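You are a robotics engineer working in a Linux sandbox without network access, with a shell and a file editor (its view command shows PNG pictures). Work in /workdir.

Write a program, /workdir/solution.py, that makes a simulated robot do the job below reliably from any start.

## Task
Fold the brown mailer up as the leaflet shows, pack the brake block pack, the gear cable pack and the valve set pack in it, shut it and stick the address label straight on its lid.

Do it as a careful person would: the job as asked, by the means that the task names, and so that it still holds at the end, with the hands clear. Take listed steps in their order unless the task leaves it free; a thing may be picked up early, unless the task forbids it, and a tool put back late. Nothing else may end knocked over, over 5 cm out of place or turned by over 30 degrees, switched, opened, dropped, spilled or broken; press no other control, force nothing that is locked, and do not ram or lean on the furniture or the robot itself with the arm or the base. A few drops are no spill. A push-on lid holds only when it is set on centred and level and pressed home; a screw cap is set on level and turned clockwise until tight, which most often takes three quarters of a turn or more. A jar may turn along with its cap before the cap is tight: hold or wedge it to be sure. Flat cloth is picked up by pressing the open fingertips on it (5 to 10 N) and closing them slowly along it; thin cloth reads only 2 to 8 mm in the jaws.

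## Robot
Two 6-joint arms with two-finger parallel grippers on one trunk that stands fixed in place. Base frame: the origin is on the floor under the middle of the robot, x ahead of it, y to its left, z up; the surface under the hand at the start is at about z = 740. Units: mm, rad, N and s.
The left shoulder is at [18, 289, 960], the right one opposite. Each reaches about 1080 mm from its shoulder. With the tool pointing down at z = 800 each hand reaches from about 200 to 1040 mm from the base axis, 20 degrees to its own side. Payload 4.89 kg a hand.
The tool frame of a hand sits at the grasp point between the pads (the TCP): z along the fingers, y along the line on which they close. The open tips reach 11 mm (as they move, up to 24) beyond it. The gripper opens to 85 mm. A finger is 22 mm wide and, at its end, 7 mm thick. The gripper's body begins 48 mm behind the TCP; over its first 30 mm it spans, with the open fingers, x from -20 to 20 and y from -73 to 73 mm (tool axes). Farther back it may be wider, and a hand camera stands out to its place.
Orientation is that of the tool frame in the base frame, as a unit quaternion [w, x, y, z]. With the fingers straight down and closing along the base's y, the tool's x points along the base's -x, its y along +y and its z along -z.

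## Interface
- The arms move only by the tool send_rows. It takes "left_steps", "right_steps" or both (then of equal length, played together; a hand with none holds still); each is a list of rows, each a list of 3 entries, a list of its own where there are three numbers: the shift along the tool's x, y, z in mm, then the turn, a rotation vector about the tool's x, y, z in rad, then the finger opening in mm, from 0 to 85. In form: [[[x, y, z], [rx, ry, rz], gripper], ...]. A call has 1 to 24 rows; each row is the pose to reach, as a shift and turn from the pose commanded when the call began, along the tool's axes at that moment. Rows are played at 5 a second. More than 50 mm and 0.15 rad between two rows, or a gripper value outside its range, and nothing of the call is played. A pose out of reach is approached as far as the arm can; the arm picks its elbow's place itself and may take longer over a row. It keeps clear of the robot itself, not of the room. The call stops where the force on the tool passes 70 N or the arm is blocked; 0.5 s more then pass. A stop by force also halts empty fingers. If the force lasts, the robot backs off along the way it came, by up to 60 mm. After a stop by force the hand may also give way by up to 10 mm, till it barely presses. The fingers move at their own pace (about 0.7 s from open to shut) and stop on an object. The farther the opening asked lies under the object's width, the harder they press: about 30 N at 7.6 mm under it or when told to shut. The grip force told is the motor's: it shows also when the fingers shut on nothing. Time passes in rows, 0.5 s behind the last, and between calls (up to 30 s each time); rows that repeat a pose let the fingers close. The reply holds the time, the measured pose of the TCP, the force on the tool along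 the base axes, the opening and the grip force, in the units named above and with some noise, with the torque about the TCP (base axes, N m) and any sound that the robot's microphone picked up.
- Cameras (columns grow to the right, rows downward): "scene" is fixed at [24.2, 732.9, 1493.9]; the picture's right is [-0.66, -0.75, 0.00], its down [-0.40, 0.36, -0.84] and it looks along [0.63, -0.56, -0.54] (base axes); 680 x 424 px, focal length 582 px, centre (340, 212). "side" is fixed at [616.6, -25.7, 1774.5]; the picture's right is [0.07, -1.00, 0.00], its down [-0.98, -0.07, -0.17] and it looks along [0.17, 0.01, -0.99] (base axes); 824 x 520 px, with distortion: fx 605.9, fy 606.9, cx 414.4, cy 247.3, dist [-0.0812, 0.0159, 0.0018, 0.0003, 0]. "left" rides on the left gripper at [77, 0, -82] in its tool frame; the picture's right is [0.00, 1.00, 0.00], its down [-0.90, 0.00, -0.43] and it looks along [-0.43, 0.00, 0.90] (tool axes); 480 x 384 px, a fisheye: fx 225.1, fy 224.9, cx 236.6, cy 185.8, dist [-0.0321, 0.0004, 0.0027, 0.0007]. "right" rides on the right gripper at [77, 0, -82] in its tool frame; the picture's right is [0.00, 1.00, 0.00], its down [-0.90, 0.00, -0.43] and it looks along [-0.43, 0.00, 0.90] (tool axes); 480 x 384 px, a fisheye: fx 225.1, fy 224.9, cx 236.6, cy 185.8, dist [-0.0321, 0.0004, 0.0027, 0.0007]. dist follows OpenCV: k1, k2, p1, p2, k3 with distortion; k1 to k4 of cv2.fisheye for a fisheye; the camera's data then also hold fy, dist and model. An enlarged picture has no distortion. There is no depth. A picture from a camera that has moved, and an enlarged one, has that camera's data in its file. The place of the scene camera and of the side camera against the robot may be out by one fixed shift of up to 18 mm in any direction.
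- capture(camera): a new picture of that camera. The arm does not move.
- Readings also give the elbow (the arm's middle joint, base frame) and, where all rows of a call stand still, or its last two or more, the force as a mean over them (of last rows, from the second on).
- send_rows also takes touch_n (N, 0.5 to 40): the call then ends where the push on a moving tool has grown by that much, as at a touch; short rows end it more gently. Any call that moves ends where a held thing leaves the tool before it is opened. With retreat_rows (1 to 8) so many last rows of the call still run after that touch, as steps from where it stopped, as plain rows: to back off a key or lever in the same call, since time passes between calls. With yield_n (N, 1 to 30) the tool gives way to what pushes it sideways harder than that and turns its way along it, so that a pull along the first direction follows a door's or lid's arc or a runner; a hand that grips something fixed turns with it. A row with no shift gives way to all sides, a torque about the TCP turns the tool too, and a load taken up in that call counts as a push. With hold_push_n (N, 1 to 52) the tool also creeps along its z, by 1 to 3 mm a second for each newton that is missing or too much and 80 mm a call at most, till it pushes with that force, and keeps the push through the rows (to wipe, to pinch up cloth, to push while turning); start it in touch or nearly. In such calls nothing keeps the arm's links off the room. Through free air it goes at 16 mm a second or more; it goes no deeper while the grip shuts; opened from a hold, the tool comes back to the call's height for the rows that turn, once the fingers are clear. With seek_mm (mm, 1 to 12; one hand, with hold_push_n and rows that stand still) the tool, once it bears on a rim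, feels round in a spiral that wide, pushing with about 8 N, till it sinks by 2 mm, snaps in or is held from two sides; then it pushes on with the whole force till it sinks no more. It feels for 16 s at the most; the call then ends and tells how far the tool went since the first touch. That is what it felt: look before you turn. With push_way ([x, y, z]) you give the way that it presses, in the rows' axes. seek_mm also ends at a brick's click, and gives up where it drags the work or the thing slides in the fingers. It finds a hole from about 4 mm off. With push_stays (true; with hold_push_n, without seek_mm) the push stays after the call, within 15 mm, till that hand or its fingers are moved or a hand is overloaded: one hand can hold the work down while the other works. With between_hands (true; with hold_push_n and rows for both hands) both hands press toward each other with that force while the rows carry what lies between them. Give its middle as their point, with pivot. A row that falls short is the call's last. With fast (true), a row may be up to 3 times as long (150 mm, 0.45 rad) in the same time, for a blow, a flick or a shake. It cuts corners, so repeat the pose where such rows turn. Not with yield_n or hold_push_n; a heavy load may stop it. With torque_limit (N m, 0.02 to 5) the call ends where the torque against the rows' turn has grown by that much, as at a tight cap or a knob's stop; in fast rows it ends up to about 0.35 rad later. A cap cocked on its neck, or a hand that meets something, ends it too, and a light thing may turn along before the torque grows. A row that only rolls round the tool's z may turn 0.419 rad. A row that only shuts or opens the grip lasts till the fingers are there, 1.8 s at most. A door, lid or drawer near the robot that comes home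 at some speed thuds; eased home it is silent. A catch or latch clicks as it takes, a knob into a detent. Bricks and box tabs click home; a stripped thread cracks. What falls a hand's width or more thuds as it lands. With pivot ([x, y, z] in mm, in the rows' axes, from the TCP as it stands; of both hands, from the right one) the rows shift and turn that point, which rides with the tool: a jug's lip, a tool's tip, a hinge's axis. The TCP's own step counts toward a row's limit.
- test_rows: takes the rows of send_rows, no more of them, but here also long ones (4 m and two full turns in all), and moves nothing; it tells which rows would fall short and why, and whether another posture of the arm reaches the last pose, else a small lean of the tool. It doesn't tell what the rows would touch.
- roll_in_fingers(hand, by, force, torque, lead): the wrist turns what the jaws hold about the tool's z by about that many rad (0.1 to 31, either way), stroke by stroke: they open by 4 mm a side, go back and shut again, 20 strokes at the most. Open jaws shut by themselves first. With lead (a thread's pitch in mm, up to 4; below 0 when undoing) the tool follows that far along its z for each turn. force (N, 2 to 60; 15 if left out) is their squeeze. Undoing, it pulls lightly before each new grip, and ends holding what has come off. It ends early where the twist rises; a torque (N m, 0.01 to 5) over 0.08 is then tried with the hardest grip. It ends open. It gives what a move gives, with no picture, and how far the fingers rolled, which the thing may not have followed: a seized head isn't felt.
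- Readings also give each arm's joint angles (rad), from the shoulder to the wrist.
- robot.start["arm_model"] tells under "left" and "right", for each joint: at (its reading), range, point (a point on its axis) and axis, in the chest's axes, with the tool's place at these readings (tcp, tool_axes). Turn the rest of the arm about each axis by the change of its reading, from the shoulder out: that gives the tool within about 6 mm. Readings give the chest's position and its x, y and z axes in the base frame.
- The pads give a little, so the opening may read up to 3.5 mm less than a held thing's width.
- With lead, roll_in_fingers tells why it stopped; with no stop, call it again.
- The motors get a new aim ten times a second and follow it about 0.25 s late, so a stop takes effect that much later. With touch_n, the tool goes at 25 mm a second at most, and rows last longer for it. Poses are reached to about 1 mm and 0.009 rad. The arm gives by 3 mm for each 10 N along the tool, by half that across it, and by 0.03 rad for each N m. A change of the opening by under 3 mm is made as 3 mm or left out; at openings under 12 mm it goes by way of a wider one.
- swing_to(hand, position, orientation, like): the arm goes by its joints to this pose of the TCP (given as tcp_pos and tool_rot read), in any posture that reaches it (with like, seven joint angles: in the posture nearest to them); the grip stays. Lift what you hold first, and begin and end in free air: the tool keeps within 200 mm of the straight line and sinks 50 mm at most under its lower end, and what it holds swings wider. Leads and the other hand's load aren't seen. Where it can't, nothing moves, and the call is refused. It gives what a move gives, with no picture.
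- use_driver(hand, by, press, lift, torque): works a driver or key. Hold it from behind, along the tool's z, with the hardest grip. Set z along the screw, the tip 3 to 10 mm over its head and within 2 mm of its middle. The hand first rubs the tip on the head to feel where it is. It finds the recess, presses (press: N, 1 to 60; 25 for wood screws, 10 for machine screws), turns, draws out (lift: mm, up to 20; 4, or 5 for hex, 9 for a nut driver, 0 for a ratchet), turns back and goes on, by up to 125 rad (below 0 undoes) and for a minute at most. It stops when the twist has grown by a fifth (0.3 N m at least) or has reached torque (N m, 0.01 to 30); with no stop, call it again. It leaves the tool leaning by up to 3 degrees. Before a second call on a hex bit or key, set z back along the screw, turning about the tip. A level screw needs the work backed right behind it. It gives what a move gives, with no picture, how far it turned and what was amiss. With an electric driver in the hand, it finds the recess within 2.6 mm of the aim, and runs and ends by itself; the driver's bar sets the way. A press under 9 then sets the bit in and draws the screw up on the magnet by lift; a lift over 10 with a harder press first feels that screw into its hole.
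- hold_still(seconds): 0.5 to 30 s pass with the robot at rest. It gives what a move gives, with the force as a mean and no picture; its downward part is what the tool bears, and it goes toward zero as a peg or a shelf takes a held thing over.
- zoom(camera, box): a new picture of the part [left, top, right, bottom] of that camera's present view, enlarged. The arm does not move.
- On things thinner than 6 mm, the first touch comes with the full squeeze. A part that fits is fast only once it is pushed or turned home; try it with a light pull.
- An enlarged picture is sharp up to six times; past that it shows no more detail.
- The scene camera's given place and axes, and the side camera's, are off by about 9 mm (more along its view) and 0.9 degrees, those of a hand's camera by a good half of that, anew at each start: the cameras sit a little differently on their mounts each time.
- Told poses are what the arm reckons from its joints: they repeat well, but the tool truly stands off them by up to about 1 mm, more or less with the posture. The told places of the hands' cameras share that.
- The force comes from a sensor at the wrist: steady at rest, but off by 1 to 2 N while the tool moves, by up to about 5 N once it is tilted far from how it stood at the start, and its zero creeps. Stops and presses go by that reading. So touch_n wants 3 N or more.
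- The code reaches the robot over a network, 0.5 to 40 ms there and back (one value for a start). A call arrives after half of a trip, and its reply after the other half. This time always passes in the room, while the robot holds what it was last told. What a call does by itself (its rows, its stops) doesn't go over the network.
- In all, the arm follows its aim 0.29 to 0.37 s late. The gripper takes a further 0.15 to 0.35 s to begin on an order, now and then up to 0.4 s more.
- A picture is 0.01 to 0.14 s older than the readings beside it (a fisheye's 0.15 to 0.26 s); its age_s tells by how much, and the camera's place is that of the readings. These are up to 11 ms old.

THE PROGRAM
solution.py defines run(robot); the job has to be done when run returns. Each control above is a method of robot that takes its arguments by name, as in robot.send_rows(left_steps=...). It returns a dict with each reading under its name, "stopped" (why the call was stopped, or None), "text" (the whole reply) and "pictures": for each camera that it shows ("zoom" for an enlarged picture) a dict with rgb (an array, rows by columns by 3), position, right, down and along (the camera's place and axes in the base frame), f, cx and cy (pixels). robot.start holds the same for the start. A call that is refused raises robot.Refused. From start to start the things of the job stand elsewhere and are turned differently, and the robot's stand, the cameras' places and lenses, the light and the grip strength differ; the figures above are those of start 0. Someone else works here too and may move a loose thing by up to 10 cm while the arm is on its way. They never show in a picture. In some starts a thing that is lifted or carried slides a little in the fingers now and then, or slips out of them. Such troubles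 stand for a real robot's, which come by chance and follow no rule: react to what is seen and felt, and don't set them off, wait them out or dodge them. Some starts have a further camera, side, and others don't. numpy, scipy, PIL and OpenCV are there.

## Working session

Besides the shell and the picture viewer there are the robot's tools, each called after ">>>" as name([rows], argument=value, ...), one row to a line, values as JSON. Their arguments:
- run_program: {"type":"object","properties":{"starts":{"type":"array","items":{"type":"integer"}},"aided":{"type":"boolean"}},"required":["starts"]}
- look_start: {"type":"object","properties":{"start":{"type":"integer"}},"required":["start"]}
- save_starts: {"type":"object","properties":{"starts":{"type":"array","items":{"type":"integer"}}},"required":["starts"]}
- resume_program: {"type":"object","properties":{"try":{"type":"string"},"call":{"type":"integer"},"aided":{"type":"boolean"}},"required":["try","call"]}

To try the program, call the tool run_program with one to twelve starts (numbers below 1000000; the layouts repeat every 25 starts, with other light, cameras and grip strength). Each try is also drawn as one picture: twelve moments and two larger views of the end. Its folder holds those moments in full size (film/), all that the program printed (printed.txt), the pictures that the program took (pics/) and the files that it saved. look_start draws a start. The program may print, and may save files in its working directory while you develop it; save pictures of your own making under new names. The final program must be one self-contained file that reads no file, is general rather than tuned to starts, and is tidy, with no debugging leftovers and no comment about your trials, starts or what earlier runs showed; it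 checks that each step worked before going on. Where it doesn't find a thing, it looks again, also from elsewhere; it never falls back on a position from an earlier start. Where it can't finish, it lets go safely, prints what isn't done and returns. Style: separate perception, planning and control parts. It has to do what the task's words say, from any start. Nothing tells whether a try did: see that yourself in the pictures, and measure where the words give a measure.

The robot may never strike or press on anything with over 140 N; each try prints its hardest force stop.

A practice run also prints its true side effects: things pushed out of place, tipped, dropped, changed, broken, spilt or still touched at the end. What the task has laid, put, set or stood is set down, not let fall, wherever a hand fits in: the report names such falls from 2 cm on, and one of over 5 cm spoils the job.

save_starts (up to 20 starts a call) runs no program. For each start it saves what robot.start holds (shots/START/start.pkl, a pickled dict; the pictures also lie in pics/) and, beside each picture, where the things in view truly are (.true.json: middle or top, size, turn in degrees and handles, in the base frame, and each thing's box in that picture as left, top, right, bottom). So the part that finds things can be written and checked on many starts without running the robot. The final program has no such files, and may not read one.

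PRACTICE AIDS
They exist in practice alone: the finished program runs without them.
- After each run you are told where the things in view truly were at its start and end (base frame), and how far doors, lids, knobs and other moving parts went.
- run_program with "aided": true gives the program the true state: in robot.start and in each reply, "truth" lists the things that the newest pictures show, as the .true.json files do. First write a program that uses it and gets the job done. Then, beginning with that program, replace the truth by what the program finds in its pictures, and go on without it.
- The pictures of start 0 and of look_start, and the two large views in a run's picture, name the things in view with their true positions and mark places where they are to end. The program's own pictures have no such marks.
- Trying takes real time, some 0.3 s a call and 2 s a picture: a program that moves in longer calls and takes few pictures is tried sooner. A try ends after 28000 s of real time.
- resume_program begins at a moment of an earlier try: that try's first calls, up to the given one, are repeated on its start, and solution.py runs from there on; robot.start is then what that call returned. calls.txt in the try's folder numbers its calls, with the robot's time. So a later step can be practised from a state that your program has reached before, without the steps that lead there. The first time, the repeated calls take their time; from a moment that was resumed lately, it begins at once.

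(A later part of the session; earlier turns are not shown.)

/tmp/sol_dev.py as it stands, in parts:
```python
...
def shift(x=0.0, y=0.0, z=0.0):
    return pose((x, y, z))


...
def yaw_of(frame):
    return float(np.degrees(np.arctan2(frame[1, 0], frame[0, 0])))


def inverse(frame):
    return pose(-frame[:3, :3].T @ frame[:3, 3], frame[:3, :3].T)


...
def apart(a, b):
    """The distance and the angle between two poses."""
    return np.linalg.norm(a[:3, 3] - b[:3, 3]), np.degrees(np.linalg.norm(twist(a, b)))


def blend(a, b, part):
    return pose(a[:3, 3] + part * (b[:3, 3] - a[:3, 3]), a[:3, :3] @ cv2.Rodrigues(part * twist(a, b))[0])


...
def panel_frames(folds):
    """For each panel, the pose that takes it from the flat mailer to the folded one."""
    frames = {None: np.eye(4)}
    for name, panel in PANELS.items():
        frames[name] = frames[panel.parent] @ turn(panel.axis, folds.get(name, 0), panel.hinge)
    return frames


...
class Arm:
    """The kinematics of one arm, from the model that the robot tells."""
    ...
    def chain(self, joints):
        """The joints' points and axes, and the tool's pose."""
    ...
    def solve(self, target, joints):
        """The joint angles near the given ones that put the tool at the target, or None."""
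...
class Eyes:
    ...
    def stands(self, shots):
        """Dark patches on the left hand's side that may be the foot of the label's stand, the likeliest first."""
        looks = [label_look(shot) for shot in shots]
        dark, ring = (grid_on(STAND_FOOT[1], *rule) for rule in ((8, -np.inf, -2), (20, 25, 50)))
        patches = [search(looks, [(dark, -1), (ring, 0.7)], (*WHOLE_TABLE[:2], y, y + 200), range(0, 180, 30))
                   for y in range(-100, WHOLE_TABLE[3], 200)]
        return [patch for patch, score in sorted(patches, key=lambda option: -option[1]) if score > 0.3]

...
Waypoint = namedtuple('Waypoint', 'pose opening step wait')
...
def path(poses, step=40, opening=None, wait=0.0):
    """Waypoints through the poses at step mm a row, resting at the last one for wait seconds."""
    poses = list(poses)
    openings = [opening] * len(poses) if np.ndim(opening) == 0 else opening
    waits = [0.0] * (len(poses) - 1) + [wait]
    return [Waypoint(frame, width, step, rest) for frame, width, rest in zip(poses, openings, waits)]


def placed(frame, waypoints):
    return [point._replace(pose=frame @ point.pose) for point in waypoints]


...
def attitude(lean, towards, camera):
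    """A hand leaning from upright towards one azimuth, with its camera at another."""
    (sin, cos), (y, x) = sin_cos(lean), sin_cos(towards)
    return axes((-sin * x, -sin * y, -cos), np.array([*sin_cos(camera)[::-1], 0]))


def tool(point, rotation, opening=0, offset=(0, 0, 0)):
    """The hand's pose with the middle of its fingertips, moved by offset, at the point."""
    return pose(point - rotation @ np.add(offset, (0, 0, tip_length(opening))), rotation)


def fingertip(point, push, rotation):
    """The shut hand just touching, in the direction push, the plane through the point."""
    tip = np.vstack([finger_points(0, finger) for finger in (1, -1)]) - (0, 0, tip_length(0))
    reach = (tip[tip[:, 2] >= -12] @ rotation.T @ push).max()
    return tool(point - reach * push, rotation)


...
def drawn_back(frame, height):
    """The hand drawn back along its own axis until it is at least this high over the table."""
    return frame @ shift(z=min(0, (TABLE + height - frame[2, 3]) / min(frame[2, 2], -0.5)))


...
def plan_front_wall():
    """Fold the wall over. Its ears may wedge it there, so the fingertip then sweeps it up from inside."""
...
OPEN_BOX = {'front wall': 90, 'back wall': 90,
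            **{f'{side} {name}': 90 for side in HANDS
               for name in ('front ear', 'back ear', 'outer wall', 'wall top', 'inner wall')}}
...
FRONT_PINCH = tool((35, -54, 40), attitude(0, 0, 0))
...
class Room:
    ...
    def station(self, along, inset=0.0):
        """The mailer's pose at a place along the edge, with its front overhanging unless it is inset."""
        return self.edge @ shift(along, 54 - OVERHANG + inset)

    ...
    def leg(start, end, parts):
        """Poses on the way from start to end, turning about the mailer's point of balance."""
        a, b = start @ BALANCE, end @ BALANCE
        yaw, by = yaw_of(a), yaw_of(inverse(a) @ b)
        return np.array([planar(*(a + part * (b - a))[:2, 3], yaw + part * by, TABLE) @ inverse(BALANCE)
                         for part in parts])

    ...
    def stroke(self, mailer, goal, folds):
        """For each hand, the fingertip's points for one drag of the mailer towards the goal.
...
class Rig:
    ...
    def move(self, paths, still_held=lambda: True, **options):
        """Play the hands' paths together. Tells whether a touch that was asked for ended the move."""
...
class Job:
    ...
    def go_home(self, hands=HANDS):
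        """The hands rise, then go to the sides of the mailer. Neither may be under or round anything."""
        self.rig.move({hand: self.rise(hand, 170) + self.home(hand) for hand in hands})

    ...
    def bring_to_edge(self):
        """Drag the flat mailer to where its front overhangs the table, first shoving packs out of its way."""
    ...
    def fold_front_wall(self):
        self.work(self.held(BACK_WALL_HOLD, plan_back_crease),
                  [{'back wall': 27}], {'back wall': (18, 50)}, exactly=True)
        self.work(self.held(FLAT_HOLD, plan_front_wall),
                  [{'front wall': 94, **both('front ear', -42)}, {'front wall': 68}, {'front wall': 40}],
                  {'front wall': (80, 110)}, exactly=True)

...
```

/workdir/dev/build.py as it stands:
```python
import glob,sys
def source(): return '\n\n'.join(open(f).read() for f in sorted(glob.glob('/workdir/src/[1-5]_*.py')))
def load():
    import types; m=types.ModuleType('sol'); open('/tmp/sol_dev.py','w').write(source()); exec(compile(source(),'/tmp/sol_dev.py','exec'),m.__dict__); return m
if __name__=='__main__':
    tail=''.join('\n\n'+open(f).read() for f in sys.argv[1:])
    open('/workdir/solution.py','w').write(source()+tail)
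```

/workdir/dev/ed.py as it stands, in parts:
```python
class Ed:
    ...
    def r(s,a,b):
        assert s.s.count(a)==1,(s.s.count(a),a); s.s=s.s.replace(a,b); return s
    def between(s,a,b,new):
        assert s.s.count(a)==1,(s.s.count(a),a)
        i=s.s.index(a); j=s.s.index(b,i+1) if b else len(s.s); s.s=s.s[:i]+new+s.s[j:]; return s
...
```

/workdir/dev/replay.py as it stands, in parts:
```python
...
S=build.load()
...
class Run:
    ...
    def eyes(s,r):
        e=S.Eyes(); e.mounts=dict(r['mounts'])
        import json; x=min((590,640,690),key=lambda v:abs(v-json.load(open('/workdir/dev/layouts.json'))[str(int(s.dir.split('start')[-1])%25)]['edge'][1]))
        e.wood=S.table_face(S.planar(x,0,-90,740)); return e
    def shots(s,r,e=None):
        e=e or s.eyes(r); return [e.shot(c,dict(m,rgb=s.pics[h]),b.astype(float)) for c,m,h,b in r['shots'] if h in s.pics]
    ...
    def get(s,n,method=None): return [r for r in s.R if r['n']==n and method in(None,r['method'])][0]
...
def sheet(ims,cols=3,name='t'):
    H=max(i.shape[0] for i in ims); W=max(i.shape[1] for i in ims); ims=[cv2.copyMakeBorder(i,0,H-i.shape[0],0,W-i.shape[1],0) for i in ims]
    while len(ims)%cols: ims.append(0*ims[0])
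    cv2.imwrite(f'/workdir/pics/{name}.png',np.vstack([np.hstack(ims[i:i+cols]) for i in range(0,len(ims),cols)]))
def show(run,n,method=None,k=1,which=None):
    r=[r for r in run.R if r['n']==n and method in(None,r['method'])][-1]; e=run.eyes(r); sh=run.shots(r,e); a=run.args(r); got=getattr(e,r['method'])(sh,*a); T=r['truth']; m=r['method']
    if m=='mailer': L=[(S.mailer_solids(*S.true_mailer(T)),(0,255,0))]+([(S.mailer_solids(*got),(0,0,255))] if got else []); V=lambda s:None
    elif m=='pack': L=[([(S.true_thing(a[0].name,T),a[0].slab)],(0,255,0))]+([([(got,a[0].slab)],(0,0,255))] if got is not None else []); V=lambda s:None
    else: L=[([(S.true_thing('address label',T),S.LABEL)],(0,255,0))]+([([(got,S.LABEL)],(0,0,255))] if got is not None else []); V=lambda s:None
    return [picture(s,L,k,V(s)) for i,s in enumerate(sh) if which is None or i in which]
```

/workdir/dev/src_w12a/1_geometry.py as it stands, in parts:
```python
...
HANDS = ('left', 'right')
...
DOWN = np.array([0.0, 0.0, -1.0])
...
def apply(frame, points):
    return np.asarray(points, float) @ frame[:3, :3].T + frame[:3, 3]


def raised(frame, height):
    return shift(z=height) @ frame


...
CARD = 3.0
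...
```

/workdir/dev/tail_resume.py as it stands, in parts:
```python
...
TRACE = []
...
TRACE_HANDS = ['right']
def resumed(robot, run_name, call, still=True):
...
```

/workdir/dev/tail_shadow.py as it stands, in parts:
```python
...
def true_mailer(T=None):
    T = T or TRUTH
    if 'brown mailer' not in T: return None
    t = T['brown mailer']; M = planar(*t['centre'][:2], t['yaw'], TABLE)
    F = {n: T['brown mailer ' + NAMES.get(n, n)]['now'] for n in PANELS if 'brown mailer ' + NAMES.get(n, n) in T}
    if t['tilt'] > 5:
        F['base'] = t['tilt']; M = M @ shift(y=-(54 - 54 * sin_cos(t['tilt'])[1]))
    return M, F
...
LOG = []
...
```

```bash
cd /workdir && export OMP_NUM_THREADS=1; cat > /tmp/c.py <<'E'
import sys; sys.path.insert(0,'/workdir/dev')
from replay import *
L=pickle.load(open('runs/098_start121/log.pkl','rb')); r=[x for x in L if x['n']==107][0]
M,F=S.true_mailer(r['truth']); print(M[:2,3],S.yaw_of(M),{k:v for k,v in F.items() if abs(v)>2})
st=pickle.load(open('shots/21/start.pkl','rb')); A=S.Arm(st,'right'); q=np.array(st['right_joint angles'])[S.Arm.MOVING]
def go(Ts,q):
    T=A.chain(q)[2]
    for n,G in enumerate(Ts):
        for p in np.linspace(0,1,12)[1:]:
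            q2=A.solve(S.blend(T,G,p),q)
            if q2 is None: return ('fail',n,p,np.round(q,2),G[:3,3].round())
            q=q2
        T=G
    return np.round(q,2)
here=M@S.panel_frames(F)['base']@S.FRONT_PINCH
print(go([r['hands']['right'][1],S.drawn_back(here,190),here@S.shift(z=-35),here],q))
E
python3 /tmp/c.py; grep -h -o "force stops [1-9].*hardest at [0-9]* N" runs/09*/printed.txt | head; grep -l "STOP" runs/08[4-9]*/printed.txt runs/09*/printed.txt | while read f; do echo $f $(grep -o "\[[0-9]*\] STOP.*N" $f | cut -c1-110); done
```

```text
[763.19 -27.92] -81.0 {'front wall': 76.7, 'back wall': 26.3, 'right front ear': -5.3, 'left front ear': -5.3, 'base': 27}
('fail', 1, np.float64(0.9090909090909092), array([ 0.21,  1.18,  0.21,  0.95,  1.42, -1.24]), array([797., -58., 930.]))
runs/084_start63/printed.txt [97] STOP stopped in row 24 (left hand): the force on the tool passed its limit at 70 N
runs/086_start73/printed.txt [93] STOP stopped in row 24 (left hand): the force on the tool passed its limit at 70 N
runs/090_start91/printed.txt [82] STOP stopped in row 24 (left hand): the force on the tool passed its limit at 70 N
runs/098_start121/printed.txt [105] STOP stopped in row 11 (left hand): the force on the tool passed its limit at 70 N
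```

```bash
cd /workdir && export OMP_NUM_THREADS=1; python3 - <<'E'
import sys; sys.path.insert(0,'dev')
from ed import Ed
with Ed(4) as e:
    e.r("self.at_rest, resumed = False, 0","self.at_rest, stops = False, []")
    e.r("""            if 'left the tool' in stop and resumed < 8 and still_held():
                # This stop also comes when a finger merely leaves the card.
                resumed += 1
""","""            stops.append(stop)
            if self.may_go_on(stops, paths) and still_held():
""")
    e.r("    def in_step(self, rows):\n",'''    @staticmethod
    def may_go_on(stops, moving):
        """Whether a move is taken up again after the last of these stops.

        A thing is also told to have left the tool when a finger merely leaves the card, and
        a hand that only holds the card down is allowed one jolt.
        """
        jolts = [stop for stop in stops for hand in HANDS if hand not in moving and f'({hand} hand): the force' in stop]
        return len(stops) <= 8 and ('left the tool' in stops[-1] or jolts == stops[-1:])

    def in_step(self, rows):
''')
with Ed(3) as e:
    e.r("FRONT_PINCH = tool((35, -54, 40), attitude(0, 0, 0))\n","")
    e.r("# ---- Room on the table\n\n",'''# ---- Room on the table

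def front_pinch(folds):
    """The jaws across the raised front wall. To spare its reach, the hand leans only half as far as the base."""
    spot = apply(panel_frames(folds)['front wall'], (35, -93, CARD / 2))
    return tool(spot, attitude(folds.get('base', 0) / 2, 90, 0))


def plan_strokes(tracks):
    """For each hand, the way down to its track on the flat mailer, and the way along it.

    A fingertip brakes the mailer's turning about it, so the one with the shorter track presses less.
    """
    lengths = {hand: np.linalg.norm(track[-1] - track[0]) for hand, track in tracks.items()}
    downs, drags = {}, {}
    for hand, track in tracks.items():
        poses = [fingertip(point, DOWN, attitude(10, 180, 180)) for point in track]
        press = np.interp(lengths[hand] / max(lengths.values()), [0, 0.7], [1.8, 4.5])
        downs[hand] = path([raised(poses[0], 110), raised(poses[0], 30)]) + path([raised(poses[0], 2)], 10, wait=0.4)
        drags[hand] = (path([raised(poses[0], -press)], 7, wait=0.6)
                       + path([raised(frame, -press) for frame in poses], wait=0.4) + path([raised(poses[-1], 15)], 10))
    return downs, drags


''')
with Ed(5) as e:
    e.r("""        here = self.mailer @ panel_frames(self.folds)['base'] @ FRONT_PINCH
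        there = self.station @ FRONT_PINCH
""","""        here, there = self.mailer @ front_pinch(self.folds), self.station @ front_pinch(OPEN_BOX)
""")
    e.between("            tracks = self.room.stroke(self.mailer, goal, self.folds)\n","            self.mailer = self.room.leg(",
"""            for paths in plan_strokes(self.room.stroke(self.mailer, goal, self.folds)):
                self.rig.move(paths)
""")
E
grep -n "FRONT_PINCH" src/* dev/*.py | grep -v "good_083\|plain_w12a"; python3 dev/lint.py; sed -n '/^def panel_frames/,/^def /p;/^def axes/,/^def /p' src/1_geometry.py
```

```text
dev/t13.py:21:    chk('slide',S.path([S.raised(S.FRONT_PINCH,150),S.FRONT_PINCH],opening=44),F)
unused ['run', 'numpy']
long [] lines 2179
no doc ['__init__']
def axes(z, x):
    """The rotation with this z axis whose x axis is nearest to x."""
    z = unit(z)
    x = unit(x - z * (z @ x))
    return np.column_stack([x, np.cross(z, x), z])


def rectangle(left, right, near, far):
def panel_frames(folds):
    """For each panel, the pose that takes it from the flat mailer to the folded one."""
    frames = {None: np.eye(4)}
    for name, panel in PANELS.items():
        frames[name] = frames[panel.parent] @ turn(panel.axis, folds.get(name, 0), panel.hinge)
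    return frames


def springy(folds):
```

```bash
cd /workdir && export OMP_NUM_THREADS=1; python3 dev/build.py; python3 dev/dry.py 24 21 9 2>&1 | tail; cat > /tmp/t.py <<'E'
def run(robot):
    t = robot.start['time_s']
    if t < 100:
        job = resumed(robot, '098_start124', 40)
        job.bring_to_edge()
        pickle.dump(LOG, open('log.pkl', 'wb')); print(SPY.n, SPY.t)
        return
    L = {r['n']: r for r in pickle.load(open('/workdir/runs/098_start121/log.pkl', 'rb'))}
    if t < 212:
        job = resumed(robot, '098_start121', 105, False); rig = job.rig
        rows = rig.rows(L[100]['hands']['right'][1], 0, placed(job.mailer, plan_front_wall()))
        M0 = true_mailer(L[100]['truth'])[0]
        rows = rig.rows(L[100]['hands']['right'][1], 0, placed(M0, plan_front_wall()))
        D = L[104]['hands']['right'][1] @ inverse(rows[47][0]); print(apart(D @ rows[23][0], L[103]['hands']['right'][1]))
        for h in HANDS: rig.aim[h] = rig.commanded[h] = L[104]['hands'][h][1]
        real, first = SPY.send_rows, [True]
        class Fake:
            def __getattr__(s, n): return getattr(SPY, n)
            def send_rows(s, **k): return robot.start if first and first.pop() else real(**k)
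        rig.robot = Fake(); TRACE[:] = ['front wall', 'right front ear']; TRACE_HANDS[:] = HANDS
        rig.move({'right': [Waypoint(D @ f, o, 50, 0) for f, o in rows[48:]]})
        job.go_home()
    else:
        job = resumed(robot, '098_start121', 107); TRACE[:] = ['front wall', 'back wall', 'base']
        job.fold_front_wall()
E
python3 dev/build.py dev/tail_shadow.py dev/tail_resume.py /tmp/t.py
```

```text
24  calls 201 time 665 pics 84 shove rows 0 y 60.0 9
    {'close/attempt:arms': 9}
21  calls 212 time 686 pics 88 shove rows 34 y 20.0 10
    {'close/attempt:arms': 9}
9  calls 199 time 657 pics 82 shove rows 0 y 0.0 8
    {'close/attempt:arms': 9}
```

>>> resume_program(try="098_start124", call=40, aided=true)

```text
start 124: the program ran to its end; ended at 180 s after 55 calls; force stops 0; side effects: none; picture: runs/099_start124/film.png
truly, at the start (base frame, mm): brown mailer middle [867.0, 99.0, 741.0], turned 60.0 degrees; brake block pack middle [691.0, -293.0, 749.0], turned -72.0 degrees; brown mailer inside top [863.0, 101.0, 743.0], turned 60.0 degrees; gear cable pack middle [873.0, -259.0, 748.0], turned 9.0 degrees; valve set pack middle [790.0, -182.0, 748.0], turned -12.0 degrees; address label middle [942.0, 380.0, 800.0], turned -99.0 degrees; brown mailer tuck flap middle [655.0, 220.0, 741.0], turned to -0.0 degrees (shut 90.0, open 0.0); brown mailer left inner wall middle [774.0, -64.0, 741.0], turned to 0.0 degrees (shut 90.0, open 0.0); brown mailer left lid wing middle [671.0, 91.0, 741.0], turned to 0.0 degrees (shut 90.0, open 0.0); brown mailer lid middle [723.0, 181.0, 741.0], turned to -0.0 degrees (shut 90.0, open 0.0); brown mailer left wall top middle [790.0, -36.0, 741.0], turned to 0.0 degrees (shut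 90.0, open 0.0); brown mailer left outer wall middle [806.0, -8.0, 741.0], turned to -0.0 degrees (shut 90.0, open 0.0); brown mailer right lid wing middle [774.0, 271.0, 741.0], turned to 0.0 degrees (shut 90.0, open 0.0); brown mailer left front ear middle [882.0, -40.0, 741.0], turned to -0.0 degrees (shut 90.0, open 0.0); brown mailer left back ear middle [739.0, 41.0, 741.0], turned to 0.0 degrees (shut 90.0, open 0.0); brown mailer back wall middle [794.0, 141.0, 741.0], turned to -0.0 degrees (shut 90.0, open 0.0)
truly, at the end (base frame, mm): brown mailer middle [673.0, 59.0, 742.0], turned -90.0 degrees; brake block pack middle [691.0, -293.0, 749.0], turned -72.0 degrees; brown mailer inside top [677.0, 59.0, 743.0], turned -90.0 degrees; gear cable pack middle [873.0, -259.0, 748.0], turned 9.0 degrees; valve set pack middle [791.0, -191.0, 748.0], turned 4.0 degrees; address label middle [942.0, 380.0, 800.0], turned -99.0 degrees; brown mailer left inner wall middle [673.0, 247.0, 741.0], turned to 0.2 degrees (shut 90.0, open 0.0); brown mailer right inner wall middle [674.0, -129.0, 742.0], turned to 0.2 degrees (shut 90.0, open 0.0); brown mailer left wall top middle [673.0, 215.0, 742.0], turned to -0.2 degrees (shut 90.0, open 0.0); brown mailer right wall top middle [674.0, -97.0, 742.0], turned to 0.3 degrees (shut 90.0, open 0.0); brown mailer left outer wall middle [673.0, 182.0, 742.0], turned to 0.0 degrees (shut 90.0, open 0.0); brown mailer right outer wall middle [674.0, -64.0, 741.0], turned to -0.0 degrees (shut 90.0, open 0.0); brown mailer left front ear middle [591.0, 173.0, 742.0], turned to 0.1 degrees (shut 90.0, open 0.0); brown mailer right front ear middle [592.0, -55.0, 742.0], turned to 1.1 degrees (shut 90.0, open 0.0); brown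 mailer left back ear middle [755.0, 173.0, 742.0], turned to 0.2 degrees (shut 90.0, open 0.0); brown mailer right back ear middle [756.0, -54.0, 742.0], turned to 0.4 degrees (shut 90.0, open 0.0)
truly, parts that move: brown mailer tuck flap turns from 90 (shut) to 0 (open) degrees: -0 at the start, -0 to 0.2 on the way, 0 at the end; brown mailer left inner wall turns from 90 (shut) to 0 (open) degrees: 0 at the start, 0 to 0.2 on the way, 0.2 at the end; brown mailer left lid wing turns from 90 (shut) to 0 (open) degrees: 0 at the start, 0 to 0.3 on the way, 0.3 at the end; brown mailer lid turns from 90 (shut) to 0 (open) degrees: -0 at the start, -0.1 to -0 on the way, 0 at the end; brown mailer left wall top turns from 90 (shut) to 0 (open) degrees: 0 at the start, -0.2 to 0.2 on the way, -0.2 at the end; brown mailer left outer wall turns from 90 (shut) to 0 (open) degrees: -0 at the start, -0.1 to -0 on the way, 0 at the end; brown mailer right lid wing turns from 90 (shut) to 0 (open) degrees: 0 at the start, 0 to 0.3 on the way, 0.3 at the end; brown mailer left front ear turns from 90 (shut) to 0 (open) degrees: -0 at the start, -0 to 0.1 on the way, 0.1 at the end
95 180.4
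```

>>> resume_program(try="098_start121", call=105, aided=true)

```text
start 121: the program ran to its end; ended at 227 s after 4 calls; force stops 1, the hardest at 70 N; side effects: none; picture: runs/100_start121/film.png
truly, at the start (base frame, mm): brown mailer middle [846.0, -23.0, 741.0], turned 52.0 degrees; brake block pack middle [832.0, -356.0, 749.0], turned -159.0 degrees; brown mailer inside top [842.0, -20.0, 743.0], turned 52.0 degrees; gear cable pack middle [1007.0, -365.0, 748.0], turned -83.0 degrees; valve set pack middle [941.0, -217.0, 748.0], turned 74.0 degrees; address label middle [772.0, 364.0, 800.0], turned -124.0 degrees; brown mailer tuck flap middle [653.0, 127.0, 741.0], turned to -0.0 degrees (shut 90.0, open 0.0); brown mailer lid middle [715.0, 79.0, 741.0], turned to -0.0 degrees (shut 90.0, open 0.0); brown mailer left lid wing middle [651.0, -2.0, 741.0], turned to 0.0 degrees (shut 90.0, open 0.0); brown mailer right lid wing middle [778.0, 161.0, 741.0], turned to 0.0 degrees (shut 90.0, open 0.0); brown mailer left inner wall middle [730.0, -171.0, 741.0], turned to 0.0 degrees (shut 90.0, open 0.0); brown mailer back wall middle [780.0, 29.0, 741.0], turned to -0.0 degrees (shut 90.0, open 0.0); brown mailer left wall top middle [750.0, -146.0, 741.0], turned to 0.0 degrees (shut 90.0, open 0.0); brown mailer left back ear middle [711.0, -62.0, 741.0], turned to 0.0 degrees (shut 90.0, open 0.0); label stand middle [798.0, 346.0, 770.0], turned -124.0 degrees; brown mailer left front ear middle [840.0, -163.0, 741.0], turned to -0.0 degrees (shut 90.0, open 0.0)
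truly, at the end (base frame, mm): brown mailer middle [729.0, -32.0, 742.0], turned -87.0 degrees; brake block pack middle [832.0, -356.0, 749.0], turned -159.0 degrees; brown mailer inside top [733.0, -31.0, 743.0], turned -87.0 degrees; gear cable pack middle [1007.0, -365.0, 748.0], turned -83.0 degrees; valve set pack middle [941.0, -217.0, 748.0], turned 74.0 degrees; address label middle [772.0, 364.0, 800.0], turned -124.0 degrees; brown mailer left inner wall middle [719.0, 156.0, 742.0], turned to -0.0 degrees (shut 90.0, open 0.0); brown mailer right inner wall middle [739.0, -219.0, 742.0], turned to 0.0 degrees (shut 90.0, open 0.0); brown mailer right front ear middle [668.0, -143.0, 771.0], turned to -39.9 degrees (shut 90.0, open 0.0); brown mailer left wall top middle [721.0, 124.0, 742.0], turned to -0.2 degrees (shut 90.0, open 0.0); brown mailer left front ear middle [656.0, 73.0, 771.0], turned to -39.9 degrees (shut 90.0, open 0.0); brown mailer right wall top middle [738.0, -187.0, 742.0], turned to 0.4 degrees (shut 90.0, open 0.0); brown mailer left outer wall middle [723.0, 91.0, 742.0], turned to 0.2 degrees (shut 90.0, open 0.0); brown mailer right outer wall middle [736.0, -154.0, 742.0], turned to 0.1 degrees (shut 90.0, open 0.0); brown mailer left back ear middle [803.0, 86.0, 754.0], turned to 0.1 degrees (shut 90.0, open 0.0); label stand middle [798.0, 346.0, 770.0], turned -124.0 degrees
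truly, parts that move: brown mailer tuck flap turns from 90 (shut) to 0 (open) degrees: -0 at the start, -0 to 0.2 on the way, 0.2 at the end; brown mailer lid turns from 90 (shut) to 0 (open) degrees: -0 at the start, -0 to 0.5 on the way, 0.1 at the end; brown mailer left lid wing turns from 90 (shut) to 0 (open) degrees: 0 at the start, 0 to 0.3 on the way, 0.3 at the end; brown mailer right lid wing turns from 90 (shut) to 0 (open) degrees: 0 at the start, 0 to 0.3 on the way, 0.3 at the end; brown mailer left inner wall turns from 90 (shut) to 0 (open) degrees: 0 at the start, 0 to 0.1 on the way, -0 at the end; brown mailer back wall turns from 90 (shut) to 0 (open) degrees: -0 at the start, -0.1 to 59.7 on the way, 26.3 at the end; brown mailer left wall top turns from 90 (shut) to 0 (open) degrees: 0 at the start, -0.2 to 0 on the way, -0.2 at the end; brown mailer left back ear turns from 90 (shut) to 0 (open) degrees: 0 at the start, 0 to 0.1 on the way, 0.1 at the end
  [0] STOP stopped in row 11 (left hand): the force on the tool passed its limit at 70 N (the reading
(np.float64(1.6140428288623166e-13), np.float64(9.767844894139587e-17))
   105 l[-17,23,9]F[0,0,7]w0 r[35,-22,36]F[0,-2,4]w0 [730.0, -34.0] -87.0 fw=140 rfe=-13
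   106 l[-17,23,9]F[-2,4,24]w0 r[35,-11,19]F[-1,2,12]w0 [730.0, -34.0] -87.0 fw=160 rfe=-74
   107 l[-16,22,9]F[-3,3,24]w0 r[53,14,23]F[0,0,0]w0 [730.0, -34.0] -87.0 fw=93 rfe=-40
   108 l[-16,22,9]F[-2,3,24]w0 r[53,-19,108]F[0,0,0]w0 [730.0, -34.0] -87.0 fw=93 rfe=-40
   109 l[-233,-22,190]F[1,0,1]w0 r[235,-46,188]F[1,0,1]w0 [729.0, -32.0] -87.0 fw=93 rfe=-40
```

>>> resume_program(try="098_start121", call=107, aided=true)

```text
start 121: the program ran to its end; ended at 303 s after 55 calls; force stops 1, the hardest at 70 N; side effects: none; picture: runs/101_start121/film.png
truly, at the start (base frame, mm): brown mailer middle [846.0, -23.0, 741.0], turned 52.0 degrees; brake block pack middle [832.0, -356.0, 749.0], turned -159.0 degrees; brown mailer inside top [842.0, -20.0, 743.0], turned 52.0 degrees; gear cable pack middle [1007.0, -365.0, 748.0], turned -83.0 degrees; valve set pack middle [941.0, -217.0, 748.0], turned 74.0 degrees; address label middle [772.0, 364.0, 800.0], turned -124.0 degrees; brown mailer tuck flap middle [653.0, 127.0, 741.0], turned to -0.0 degrees (shut 90.0, open 0.0); brown mailer lid middle [715.0, 79.0, 741.0], turned to -0.0 degrees (shut 90.0, open 0.0); brown mailer left lid wing middle [651.0, -2.0, 741.0], turned to 0.0 degrees (shut 90.0, open 0.0); brown mailer right lid wing middle [778.0, 161.0, 741.0], turned to 0.0 degrees (shut 90.0, open 0.0); brown mailer left inner wall middle [730.0, -171.0, 741.0], turned to 0.0 degrees (shut 90.0, open 0.0); brown mailer back wall middle [780.0, 29.0, 741.0], turned to -0.0 degrees (shut 90.0, open 0.0); brown mailer left wall top middle [750.0, -146.0, 741.0], turned to 0.0 degrees (shut 90.0, open 0.0); brown mailer left back ear middle [711.0, -62.0, 741.0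], turned to 0.0 degrees (shut 90.0, open 0.0); label stand middle [798.0, 346.0, 770.0], turned -124.0 degrees; brown mailer left front ear middle [840.0, -163.0, 741.0], turned to -0.0 degrees (shut 90.0, open 0.0)
truly, at the end (base frame, mm): brown mailer middle [730.0, -25.0, 765.0], turned -90.0 degrees; brake block pack middle [832.0, -356.0, 749.0], turned -159.0 degrees; brown mailer inside top [735.0, -25.0, 765.0], turned -90.0 degrees; gear cable pack middle [1007.0, -365.0, 748.0], turned -83.0 degrees; valve set pack middle [941.0, -217.0, 748.0], turned 74.0 degrees; address label middle [772.0, 364.0, 800.0], turned -124.0 degrees; brown mailer left front ear middle [686.0, 89.0, 817.0], turned to -5.3 degrees (shut 90.0, open 0.0); brown mailer right front ear middle [684.0, -138.0, 817.0], turned to -5.3 degrees (shut 90.0, open 0.0); brown mailer left inner wall middle [732.0, 163.0, 766.0], turned to 0.1 degrees (shut 90.0, open 0.0); brown mailer right inner wall middle [729.0, -213.0, 766.0], turned to 0.0 degrees (shut 90.0, open 0.0); brown mailer left wall top middle [731.0, 131.0, 766.0], turned to -0.1 degrees (shut 90.0, open 0.0); brown mailer right wall top middle [730.0, -181.0, 765.0], turned to 0.4 degrees (shut 90.0, open 0.0); brown mailer left outer wall middle [731.0, 98.0, 765.0], turned to 0.3 degrees (shut 90.0, open 0.0); brown mailer right outer wall middle [730.0, -148.0, 765.0], turned to 0.0 degrees (shut 90.0, open 0.0); label stand middle [798.0, 346.0, 770.0], turned -124.0 degrees; brown mailer left back ear middle [808.0, 88.0, 742.0], turned to 0.1 degrees (shut 90.0, open 0.0)
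truly, parts that move: brown mailer tuck flap turns from 90 (shut) to 0 (open) degrees: -0 at the start, -0 to -0 on the way, -0 at the end; brown mailer lid turns from 90 (shut) to 0 (open) degrees: -0 at the start, -0.3 to 0.1 on the way, -0.2 at the end; brown mailer left lid wing turns from 90 (shut) to 0 (open) degrees: 0 at the start, 0 to 0.3 on the way, 0.3 at the end; brown mailer right lid wing turns from 90 (shut) to 0 (open) degrees: 0 at the start, 0 to 0 on the way, 0 at the end; brown mailer left inner wall turns from 90 (shut) to 0 (open) degrees: 0 at the start, -0.2 to 0.1 on the way, 0.1 at the end; brown mailer back wall turns from 90 (shut) to 0 (open) degrees: -0 at the start, -0 to 26.4 on the way, 25.6 at the end; brown mailer left wall top turns from 90 (shut) to 0 (open) degrees: 0 at the start, -0.4 to 0 on the way, -0.1 at the end; brown mailer left back ear turns from 90 (shut) to 0 (open) degrees: 0 at the start, 0 to 0.1 on the way, 0.1 at the end
   109 r[121,11,6]F[-1,0,0]w0 [763.0, -28.0] -81.0 fw=1 bw=27 base=0
   110 r[118,-10,19]F[0,0,-1]w0 [725.0, -31.0] -88.0 fw=1 bw=27 base=0
   111 r[230,-45,190]F[0,0,1]w0 [725.0, -31.0] -88.0 fw=1 bw=27 base=0
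  [114] BAD mailer NONE  
   115 r[230,-45,190]F[0,0,0]w0 [725.0, -31.0] -88.0 fw=1 bw=27 base=0
   116 r[230,-45,190]F[0,0,1]w0 [725.0, -31.0] -88.0 fw=76 bw=27 base=0
   119 r[230,-45,191]F[1,0,1]w0 [725.0, -31.0] -88.0 fw=76 bw=27 base=0
  [119] BAD mailer NONE  
   120 r[85,-44,230]F[1,0,0]w0 [725.0, -31.0] -88.0 fw=76 bw=27 base=0
   123 r[230,-45,190]F[0,0,1]w0 [725.0, -31.0] -88.0 fw=76 bw=27 base=0
  [123] BAD mailer NONE  
   124 r[230,-44,190]F[0,0,0]w0 [725.0, -31.0] -88.0 fw=76 bw=27 base=0
   127 r[230,-44,190]F[0,0,1]w0 [725.0, -31.0] -88.0 fw=76 bw=27 base=0
   128 r[120,-9,7]F[0,0,0]w0 [725.0, -31.0] -88.0 fw=76 bw=27 base=0
   129 r[119,-11,20]F[-1,0,-1]w0 [723.0, -28.0] -90.0 fw=76 bw=27 base=0
   130 r[235,-34,190]F[0,0,0]w0 [723.0, -28.0] -90.0 fw=76 bw=27 base=0
  [133] BAD mailer NONE  
   134 r[235,-34,190]F[0,0,1]w0 [723.0, -28.0] -90.0 fw=76 bw=27 base=0
   135 r[235,-34,190]F[1,0,0]w0 [723.0, -28.0] -90.0 fw=76 bw=27 base=0
   138 r[235,-34,190]F[1,0,0]w0 [723.0, -28.0] -90.0 fw=76 bw=27 base=0
  [138] BAD mailer NONE  
   139 r[90,-40,229]F[0,0,0]w0 [723.0, -28.0] -90.0 fw=76 bw=27 base=0
   142 r[235,-34,190]F[0,0,0]w0 [723.0, -28.0] -90.0 fw=76 bw=27 base=0
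  [142] BAD mailer NONE  
   143 r[235,-34,190]F[0,0,1]w0 [723.0, -28.0] -90.0 fw=76 bw=27 base=0
   146 r[235,-34,190]F[0,0,1]w0 [723.0, -28.0] -90.0 fw=76 bw=27 base=0
   147 r[235,-34,191]F[1,0,1]w0 [723.0, -28.0] -90.0 fw=76 bw=25 base=0
   148 r[235,-34,190]F[0,0,0]w0 [723.0, -28.0] -90.0 fw=76 bw=25 base=0
   149 r[235,-36,190]F[0,0,1]w0 [723.0, -28.0] -90.0 fw=76 bw=25 base=0
   150 r[235,-36,191]F[1,0,1]w0 [723.0, -28.0] -90.0 fw=76 bw=25 base=0
  [152] BAD mailer NONE  
   153 r[235,-35,190]F[0,0,1]w0 [723.0, -28.0] -90.0 fw=76 bw=25 base=0
   154 r[91,-40,230]F[0,0,0]w0 [723.0, -28.0] -90.0 fw=76 bw=25 base=0
   157 r[236,-34,190]F[0,0,1]w0 [723.0, -28.0] -90.0 fw=76 bw=25 base=0
  [157] BAD mailer  (-0.6 51.3 -0.1) fw=1/76 bw=19/25 lid=-7/-0 
Starting a step over: the mailer has moved
   158 r[238,-36,189]F[0,0,1]w0 [730.0, -25.0] -90.0 fw=76 bw=26 base=26
   159 r[237,0,190]F[1,0,0]w0 [730.0, -25.0] -90.0 fw=76 bw=26 base=26
  [162] BAD mailer  (-1.3 2.1 -0.6) fw=94/76 rfe=-42/-5 lfe=-43/-5 | true fw=76 rfe=-5 lfe=-5
```

```bash
cd /workdir && export OMP_NUM_THREADS=1; cat > /tmp/t.py <<'E'
def run(robot):
    job = resumed(robot, '098_start121', 110); TRACE[:] = ['front wall', 'back wall', 'base']
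    job.station = job.room.station(30)
    job.fold_front_wall()
E
python3 dev/build.py dev/tail_shadow.py dev/tail_resume.py /tmp/t.py; sed -n 1,60p dev/replay.py
```

```text
"""Replay recorded perception calls offline."""
import sys,glob,pickle,hashlib,time; sys.path.insert(0,'/workdir/dev')
import build,numpy as np,cv2
np.set_printoptions(precision=2,suppress=True,linewidth=200)
S=build.load()
src=open('/workdir/dev/tail_shadow.py').read()
exec("TRUTH={}\nNAMES = {'tuck': 'tuck flap', 'left wing': 'left lid wing', 'right wing': 'right lid wing'}\ndef SHORT(n): return ''.join(w[0] for w in n.split()) if ' ' in n else n\n"+src[src.index('def true_mailer'):src.index('_shot = Eyes.shot')],S.__dict__)
PACK={p.name:p for p in S.PACKS}
class Run:
    def __init__(s,name):
        s.dir=glob.glob(f'/workdir/runs/{name}*')[0]; s.R=pickle.load(open(s.dir+'/record.pkl','rb')); s.pics={}
        for f in glob.glob(s.dir+'/pics/*.png'):
            im=np.ascontiguousarray(cv2.imread(f)[...,::-1]); s.pics[hashlib.sha1(im.tobytes()).hexdigest()]=im
    def eyes(s,r):
        e=S.Eyes(); e.mounts=dict(r['mounts'])
        import json; x=min((590,640,690),key=lambda v:abs(v-json.load(open('/workdir/dev/layouts.json'))[str(int(s.dir.split('start')[-1])%25)]['edge'][1]))
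        e.wood=S.table_face(S.planar(x,0,-90,740)); return e
    def shots(s,r,e=None):
        e=e or s.eyes(r); return [e.shot(c,dict(m,rgb=s.pics[h]),b.astype(float)) for c,m,h,b in r['shots'] if h in s.pics]
    def args(s,r):
        A=[PACK.get(a,a) if isinstance(a,str) else a for a in r['args']]
        if r['method']=='mailer':
            last=[g for g in A[1] if not g['base']][-1]; A[2]={**dict.fromkeys(S.springy(last),4),**{k:v for k,v in A[2].items() if v>5}}
            if last.get('right outer wall',0)>80: A[1]=[{**g,'front wall':89,'back wall':89} for g in A[1]]
        return A
    def get(s,n,method=None): return [r for r in s.R if r['n']==n and method in(None,r['method'])][0]
def picture(shot,layers=(),k=1,vote=None):
    im=np.clip(shot.rgb[...,::-1]*190,0,255); im[~shot.seen]=im[~shot.seen]*.6+(70,0,0)
    if vote is not None: im[vote>0]=im[vote>0]*.6+(0,90,0)
    im=cv2.resize(im.astype(np.uint8),None,fx=k,fy=k,interpolation=cv2.INTER_CUBIC)
    for solids,col in layers:
        for F,sl in solids:
            P=(np.clip(shot.project(S.apply(F,sl.rims[1])),-2000,2000)+.5)*k-.5; cv2.polylines(im,[np.rint(P*8).astype(np.int32)],True,col,1,cv2.LINE_AA,3)
    return im
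def sheet(ims,cols=3,name='t'):
    H=max(i.shape[0] for i in ims); W=max(i.shape[1] for i in ims); ims=[cv2.copyMakeBorder(i,0,H-i.shape[0],0,W-i.shape[1],0) for i in ims]
    while len(ims)%cols: ims.append(0*ims[0])
    cv2.imwrite(f'/workdir/pics/{name}.png',np.vstack([np.hstack(ims[i:i+cols]) for i in range(0,len(ims),cols)]))
def show(run,n,method=None,k=1,which=None):
    r=[r for r in run.R if r['n']==n and method in(None,r['method'])][-1]; e=run.eyes(r); sh=run.shots(r,e); a=run.args(r); got=getattr(e,r['method'])(sh,*a); T=r['truth']; m=r['method']
    if m=='mailer': L=[(S.mailer_solids(*S.true_mailer(T)),(0,255,0))]+([(S.mailer_solids(*got),(0,0,255))] if got else []); V=lambda s:None
    elif m=='pack': L=[([(S.true_thing(a[0].name,T),a[0].slab)],(0,255,0))]+([([(got,a[0].slab)],(0,0,255))] if got is not None else []); V=lambda s:None
    else: L=[([(S.true_thing('address label',T),S.LABEL)],(0,255,0))]+([([(got,S.LABEL)],(0,0,255))] if got is not None else []); V=lambda s:None
    return [picture(s,L,k,V(s)) for i,s in enumerate(sh) if which is None or i in which]
```

>>> resume_program(try="098_start121", call=110, aided=true)

```text
start 121: the program ran to its end; ended at 279 s after 25 calls; force stops 1, the hardest at 70 N; side effects: none; picture: runs/102_start121/film.png
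truly, at the start (base frame, mm): brown mailer middle [846.0, -23.0, 741.0], turned 52.0 degrees; brake block pack middle [832.0, -356.0, 749.0], turned -159.0 degrees; brown mailer inside top [842.0, -20.0, 743.0], turned 52.0 degrees; gear cable pack middle [1007.0, -365.0, 748.0], turned -83.0 degrees; valve set pack middle [941.0, -217.0, 748.0], turned 74.0 degrees; address label middle [772.0, 364.0, 800.0], turned -124.0 degrees; brown mailer tuck flap middle [653.0, 127.0, 741.0], turned to -0.0 degrees (shut 90.0, open 0.0); brown mailer lid middle [715.0, 79.0, 741.0], turned to -0.0 degrees (shut 90.0, open 0.0); brown mailer left lid wing middle [651.0, -2.0, 741.0], turned to 0.0 degrees (shut 90.0, open 0.0); brown mailer right lid wing middle [778.0, 161.0, 741.0], turned to 0.0 degrees (shut 90.0, open 0.0); brown mailer left inner wall middle [730.0, -171.0, 741.0], turned to 0.0 degrees (shut 90.0, open 0.0); brown mailer back wall middle [780.0, 29.0, 741.0], turned to -0.0 degrees (shut 90.0, open 0.0); brown mailer left wall top middle [750.0, -146.0, 741.0], turned to 0.0 degrees (shut 90.0, open 0.0); brown mailer left back ear middle [711.0, -62.0, 741.0], turned to 0.0 degrees (shut 90.0, open 0.0); label stand middle [798.0, 346.0, 770.0], turned -124.0 degrees; brown mailer left front ear middle [840.0, -163.0, 741.0], turned to -0.0 degrees (shut 90.0, open 0.0)
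truly, at the end (base frame, mm): brown mailer middle [732.0, -28.0, 766.0], turned -90.0 degrees; brake block pack middle [832.0, -356.0, 749.0], turned -159.0 degrees; brown mailer inside top [737.0, -28.0, 766.0], turned -90.0 degrees; gear cable pack middle [1007.0, -365.0, 748.0], turned -83.0 degrees; valve set pack middle [941.0, -217.0, 748.0], turned 74.0 degrees; address label middle [772.0, 364.0, 800.0], turned -124.0 degrees; brown mailer left front ear middle [684.0, 79.0, 822.0], turned to -41.8 degrees (shut 90.0, open 0.0); brown mailer right front ear middle [685.0, -136.0, 822.0], turned to -41.8 degrees (shut 90.0, open 0.0); brown mailer left inner wall middle [731.0, 160.0, 766.0], turned to -0.0 degrees (shut 90.0, open 0.0); brown mailer right inner wall middle [734.0, -216.0, 766.0], turned to 0.0 degrees (shut 90.0, open 0.0); brown mailer left wall top middle [731.0, 128.0, 766.0], turned to -0.2 degrees (shut 90.0, open 0.0); brown mailer right wall top middle [734.0, -184.0, 766.0], turned to 0.4 degrees (shut 90.0, open 0.0); brown mailer left outer wall middle [732.0, 95.0, 766.0], turned to 0.3 degrees (shut 90.0, open 0.0); brown mailer right outer wall middle [733.0, -151.0, 766.0], turned to 0.0 degrees (shut 90.0, open 0.0); label stand middle [798.0, 346.0, 770.0], turned -124.0 degrees; brown mailer left back ear middle [808.0, 86.0, 742.0], turned to 0.1 degrees (shut 90.0, open 0.0)
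truly, parts that move: brown mailer tuck flap turns from 90 (shut) to 0 (open) degrees: -0 at the start, -0 to -0 on the way, -0 at the end; brown mailer lid turns from 90 (shut) to 0 (open) degrees: -0 at the start, -0 to 0.2 on the way, 0.2 at the end; brown mailer left lid wing turns from 90 (shut) to 0 (open) degrees: 0 at the start, 0 to 0.3 on the way, 0.3 at the end; brown mailer right lid wing turns from 90 (shut) to 0 (open) degrees: 0 at the start, 0 to 0 on the way, 0 at the end; brown mailer left inner wall turns from 90 (shut) to 0 (open) degrees: 0 at the start, 0 to 0 on the way, -0 at the end; brown mailer back wall turns from 90 (shut) to 0 (open) degrees: -0 at the start, -0 to 26.4 on the way, 26.1 at the end; brown mailer left wall top turns from 90 (shut) to 0 (open) degrees: 0 at the start, -0.2 to 0 on the way, -0.2 at the end; brown mailer left back ear turns from 90 (shut) to 0 (open) degrees: 0 at the start, 0 to 0.1 on the way, 0.1 at the end
   112 r[36,-24,125]F[0,0,0]w44 [769.0, -27.0] -81.0 fw=77 bw=26 base=27
   113 r[36,-32,91]F[0,0,0]w44 [769.0, -27.0] -81.0 fw=77 bw=26 base=27
   114 r[35,-34,88]F[0,0,0]w3 [770.0, -27.0] -81.0 fw=77 bw=26 base=27
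   115 r[36,-54,40]F[0,0,1]w3 [724.0, -30.0] -90.0 fw=90 bw=26 base=0
   116 r[35,-54,43]F[0,0,0]w44 [724.0, -31.0] -90.0 fw=76 bw=26 base=0
   117 r[234,-36,190]F[0,0,1]w0 [724.0, -31.0] -90.0 fw=76 bw=26 base=0
   121 r[234,-36,190]F[0,0,1]w0 [724.0, -31.0] -90.0 fw=76 bw=26 base=0
   122 r[234,-36,190]F[0,0,0]w0 [724.0, -31.0] -90.0 fw=76 bw=26 base=0
   123 r[234,-36,191]F[0,0,1]w0 [724.0, -31.0] -90.0 fw=76 bw=26 base=0
   124 r[234,-37,191]F[0,0,0]w0 [724.0, -31.0] -90.0 fw=76 bw=26 base=0
   127 r[36,-106,16]F[-1,0,0]w0 [724.0, -31.0] -90.0 fw=76 bw=26 base=0
   128 r[36,-26,43]F[-1,-2,0]w0 [725.0, -31.0] -90.0 fw=133 bw=26 base=0
   129 r[36,-8,19]F[1,-7,12]w0 [726.0, -31.0] -90.0 fw=161 bw=26 base=0
   130 r[39,-75,94]F[-1,0,0]w0 [726.0, -31.0] -90.0 fw=94 bw=26 base=0
   131 r[54,-11,110]F[0,0,0]w0 [726.0, -31.0] -90.0 fw=94 bw=26 base=0
   132 r[237,-37,190]F[0,0,1]w0 [732.0, -28.0] -90.0 fw=94 bw=26 base=27
```

```bash
cd /workdir && export OMP_NUM_THREADS=1; cat > /tmp/c.py <<'E'
import sys; sys.path.insert(0,'/workdir/dev')
from replay import *
ims=[]
for name in('098_start111','098_start112','098_start123','093_start105'):
    run=Run(name)
    for r in run.R:
        if r['method']=='label_on_stand' and r['n']<60:
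            t=r['truth']['address label']; print(name,r['n'],r['args'][0][:2,3].round(),'stand',r['truth'].get('label stand',{}).get('centre'),t['centre'])
            if name!='093_start105': ims+=show(run,r['n'],'label_on_stand')
        if r['method']=='stands':
            e=run.eyes(r); print('  stands',r['n'],[p[:2,3].round().tolist() for p in e.stands(run.shots(r,e))])
sheet(ims,4)
E
python3 /tmp/c.py
```

```text
  stands 28 [[584.0, 600.0], [800.0, 252.0]]
098_start111 31 [584. 600.] stand [801.0, 252.0, 770.0] [769.0, 255.0, 800.0]
098_start111 34 [800. 252.] stand [801.0, 252.0, 770.0] [769.0, 255.0, 800.0]
  stands 28 [[812.0, 328.0], [632.0, 628.0], [808.0, 296.0]]
098_start112 31 [812. 328.] stand [812.0, 344.0, 770.0] [781.0, 348.0, 800.0]
098_start112 34 [632. 628.] stand [812.0, 344.0, 770.0] [781.0, 348.0, 800.0]
098_start112 37 [808. 296.] stand [812.0, 344.0, 770.0] [781.0, 348.0, 800.0]
  stands 28 [[596.0, 572.0], [904.0, 236.0]]
098_start123 31 [596. 572.] stand [901.0, 242.0, 770.0] [872.0, 230.0, 800.0]
098_start123 34 [900. 244.] stand [901.0, 242.0, 770.0] [872.0, 230.0, 800.0]
  stands 28 [[568.0, 644.0], [704.0, 328.0], [692.0, 296.0]]
093_start105 31 [568. 644.] stand [691.0, 324.0, 770.0] [660.0, 330.0, 800.0]
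093_start105 34 [704. 328.] stand [691.0, 324.0, 770.0] [660.0, 330.0, 800.0]
```

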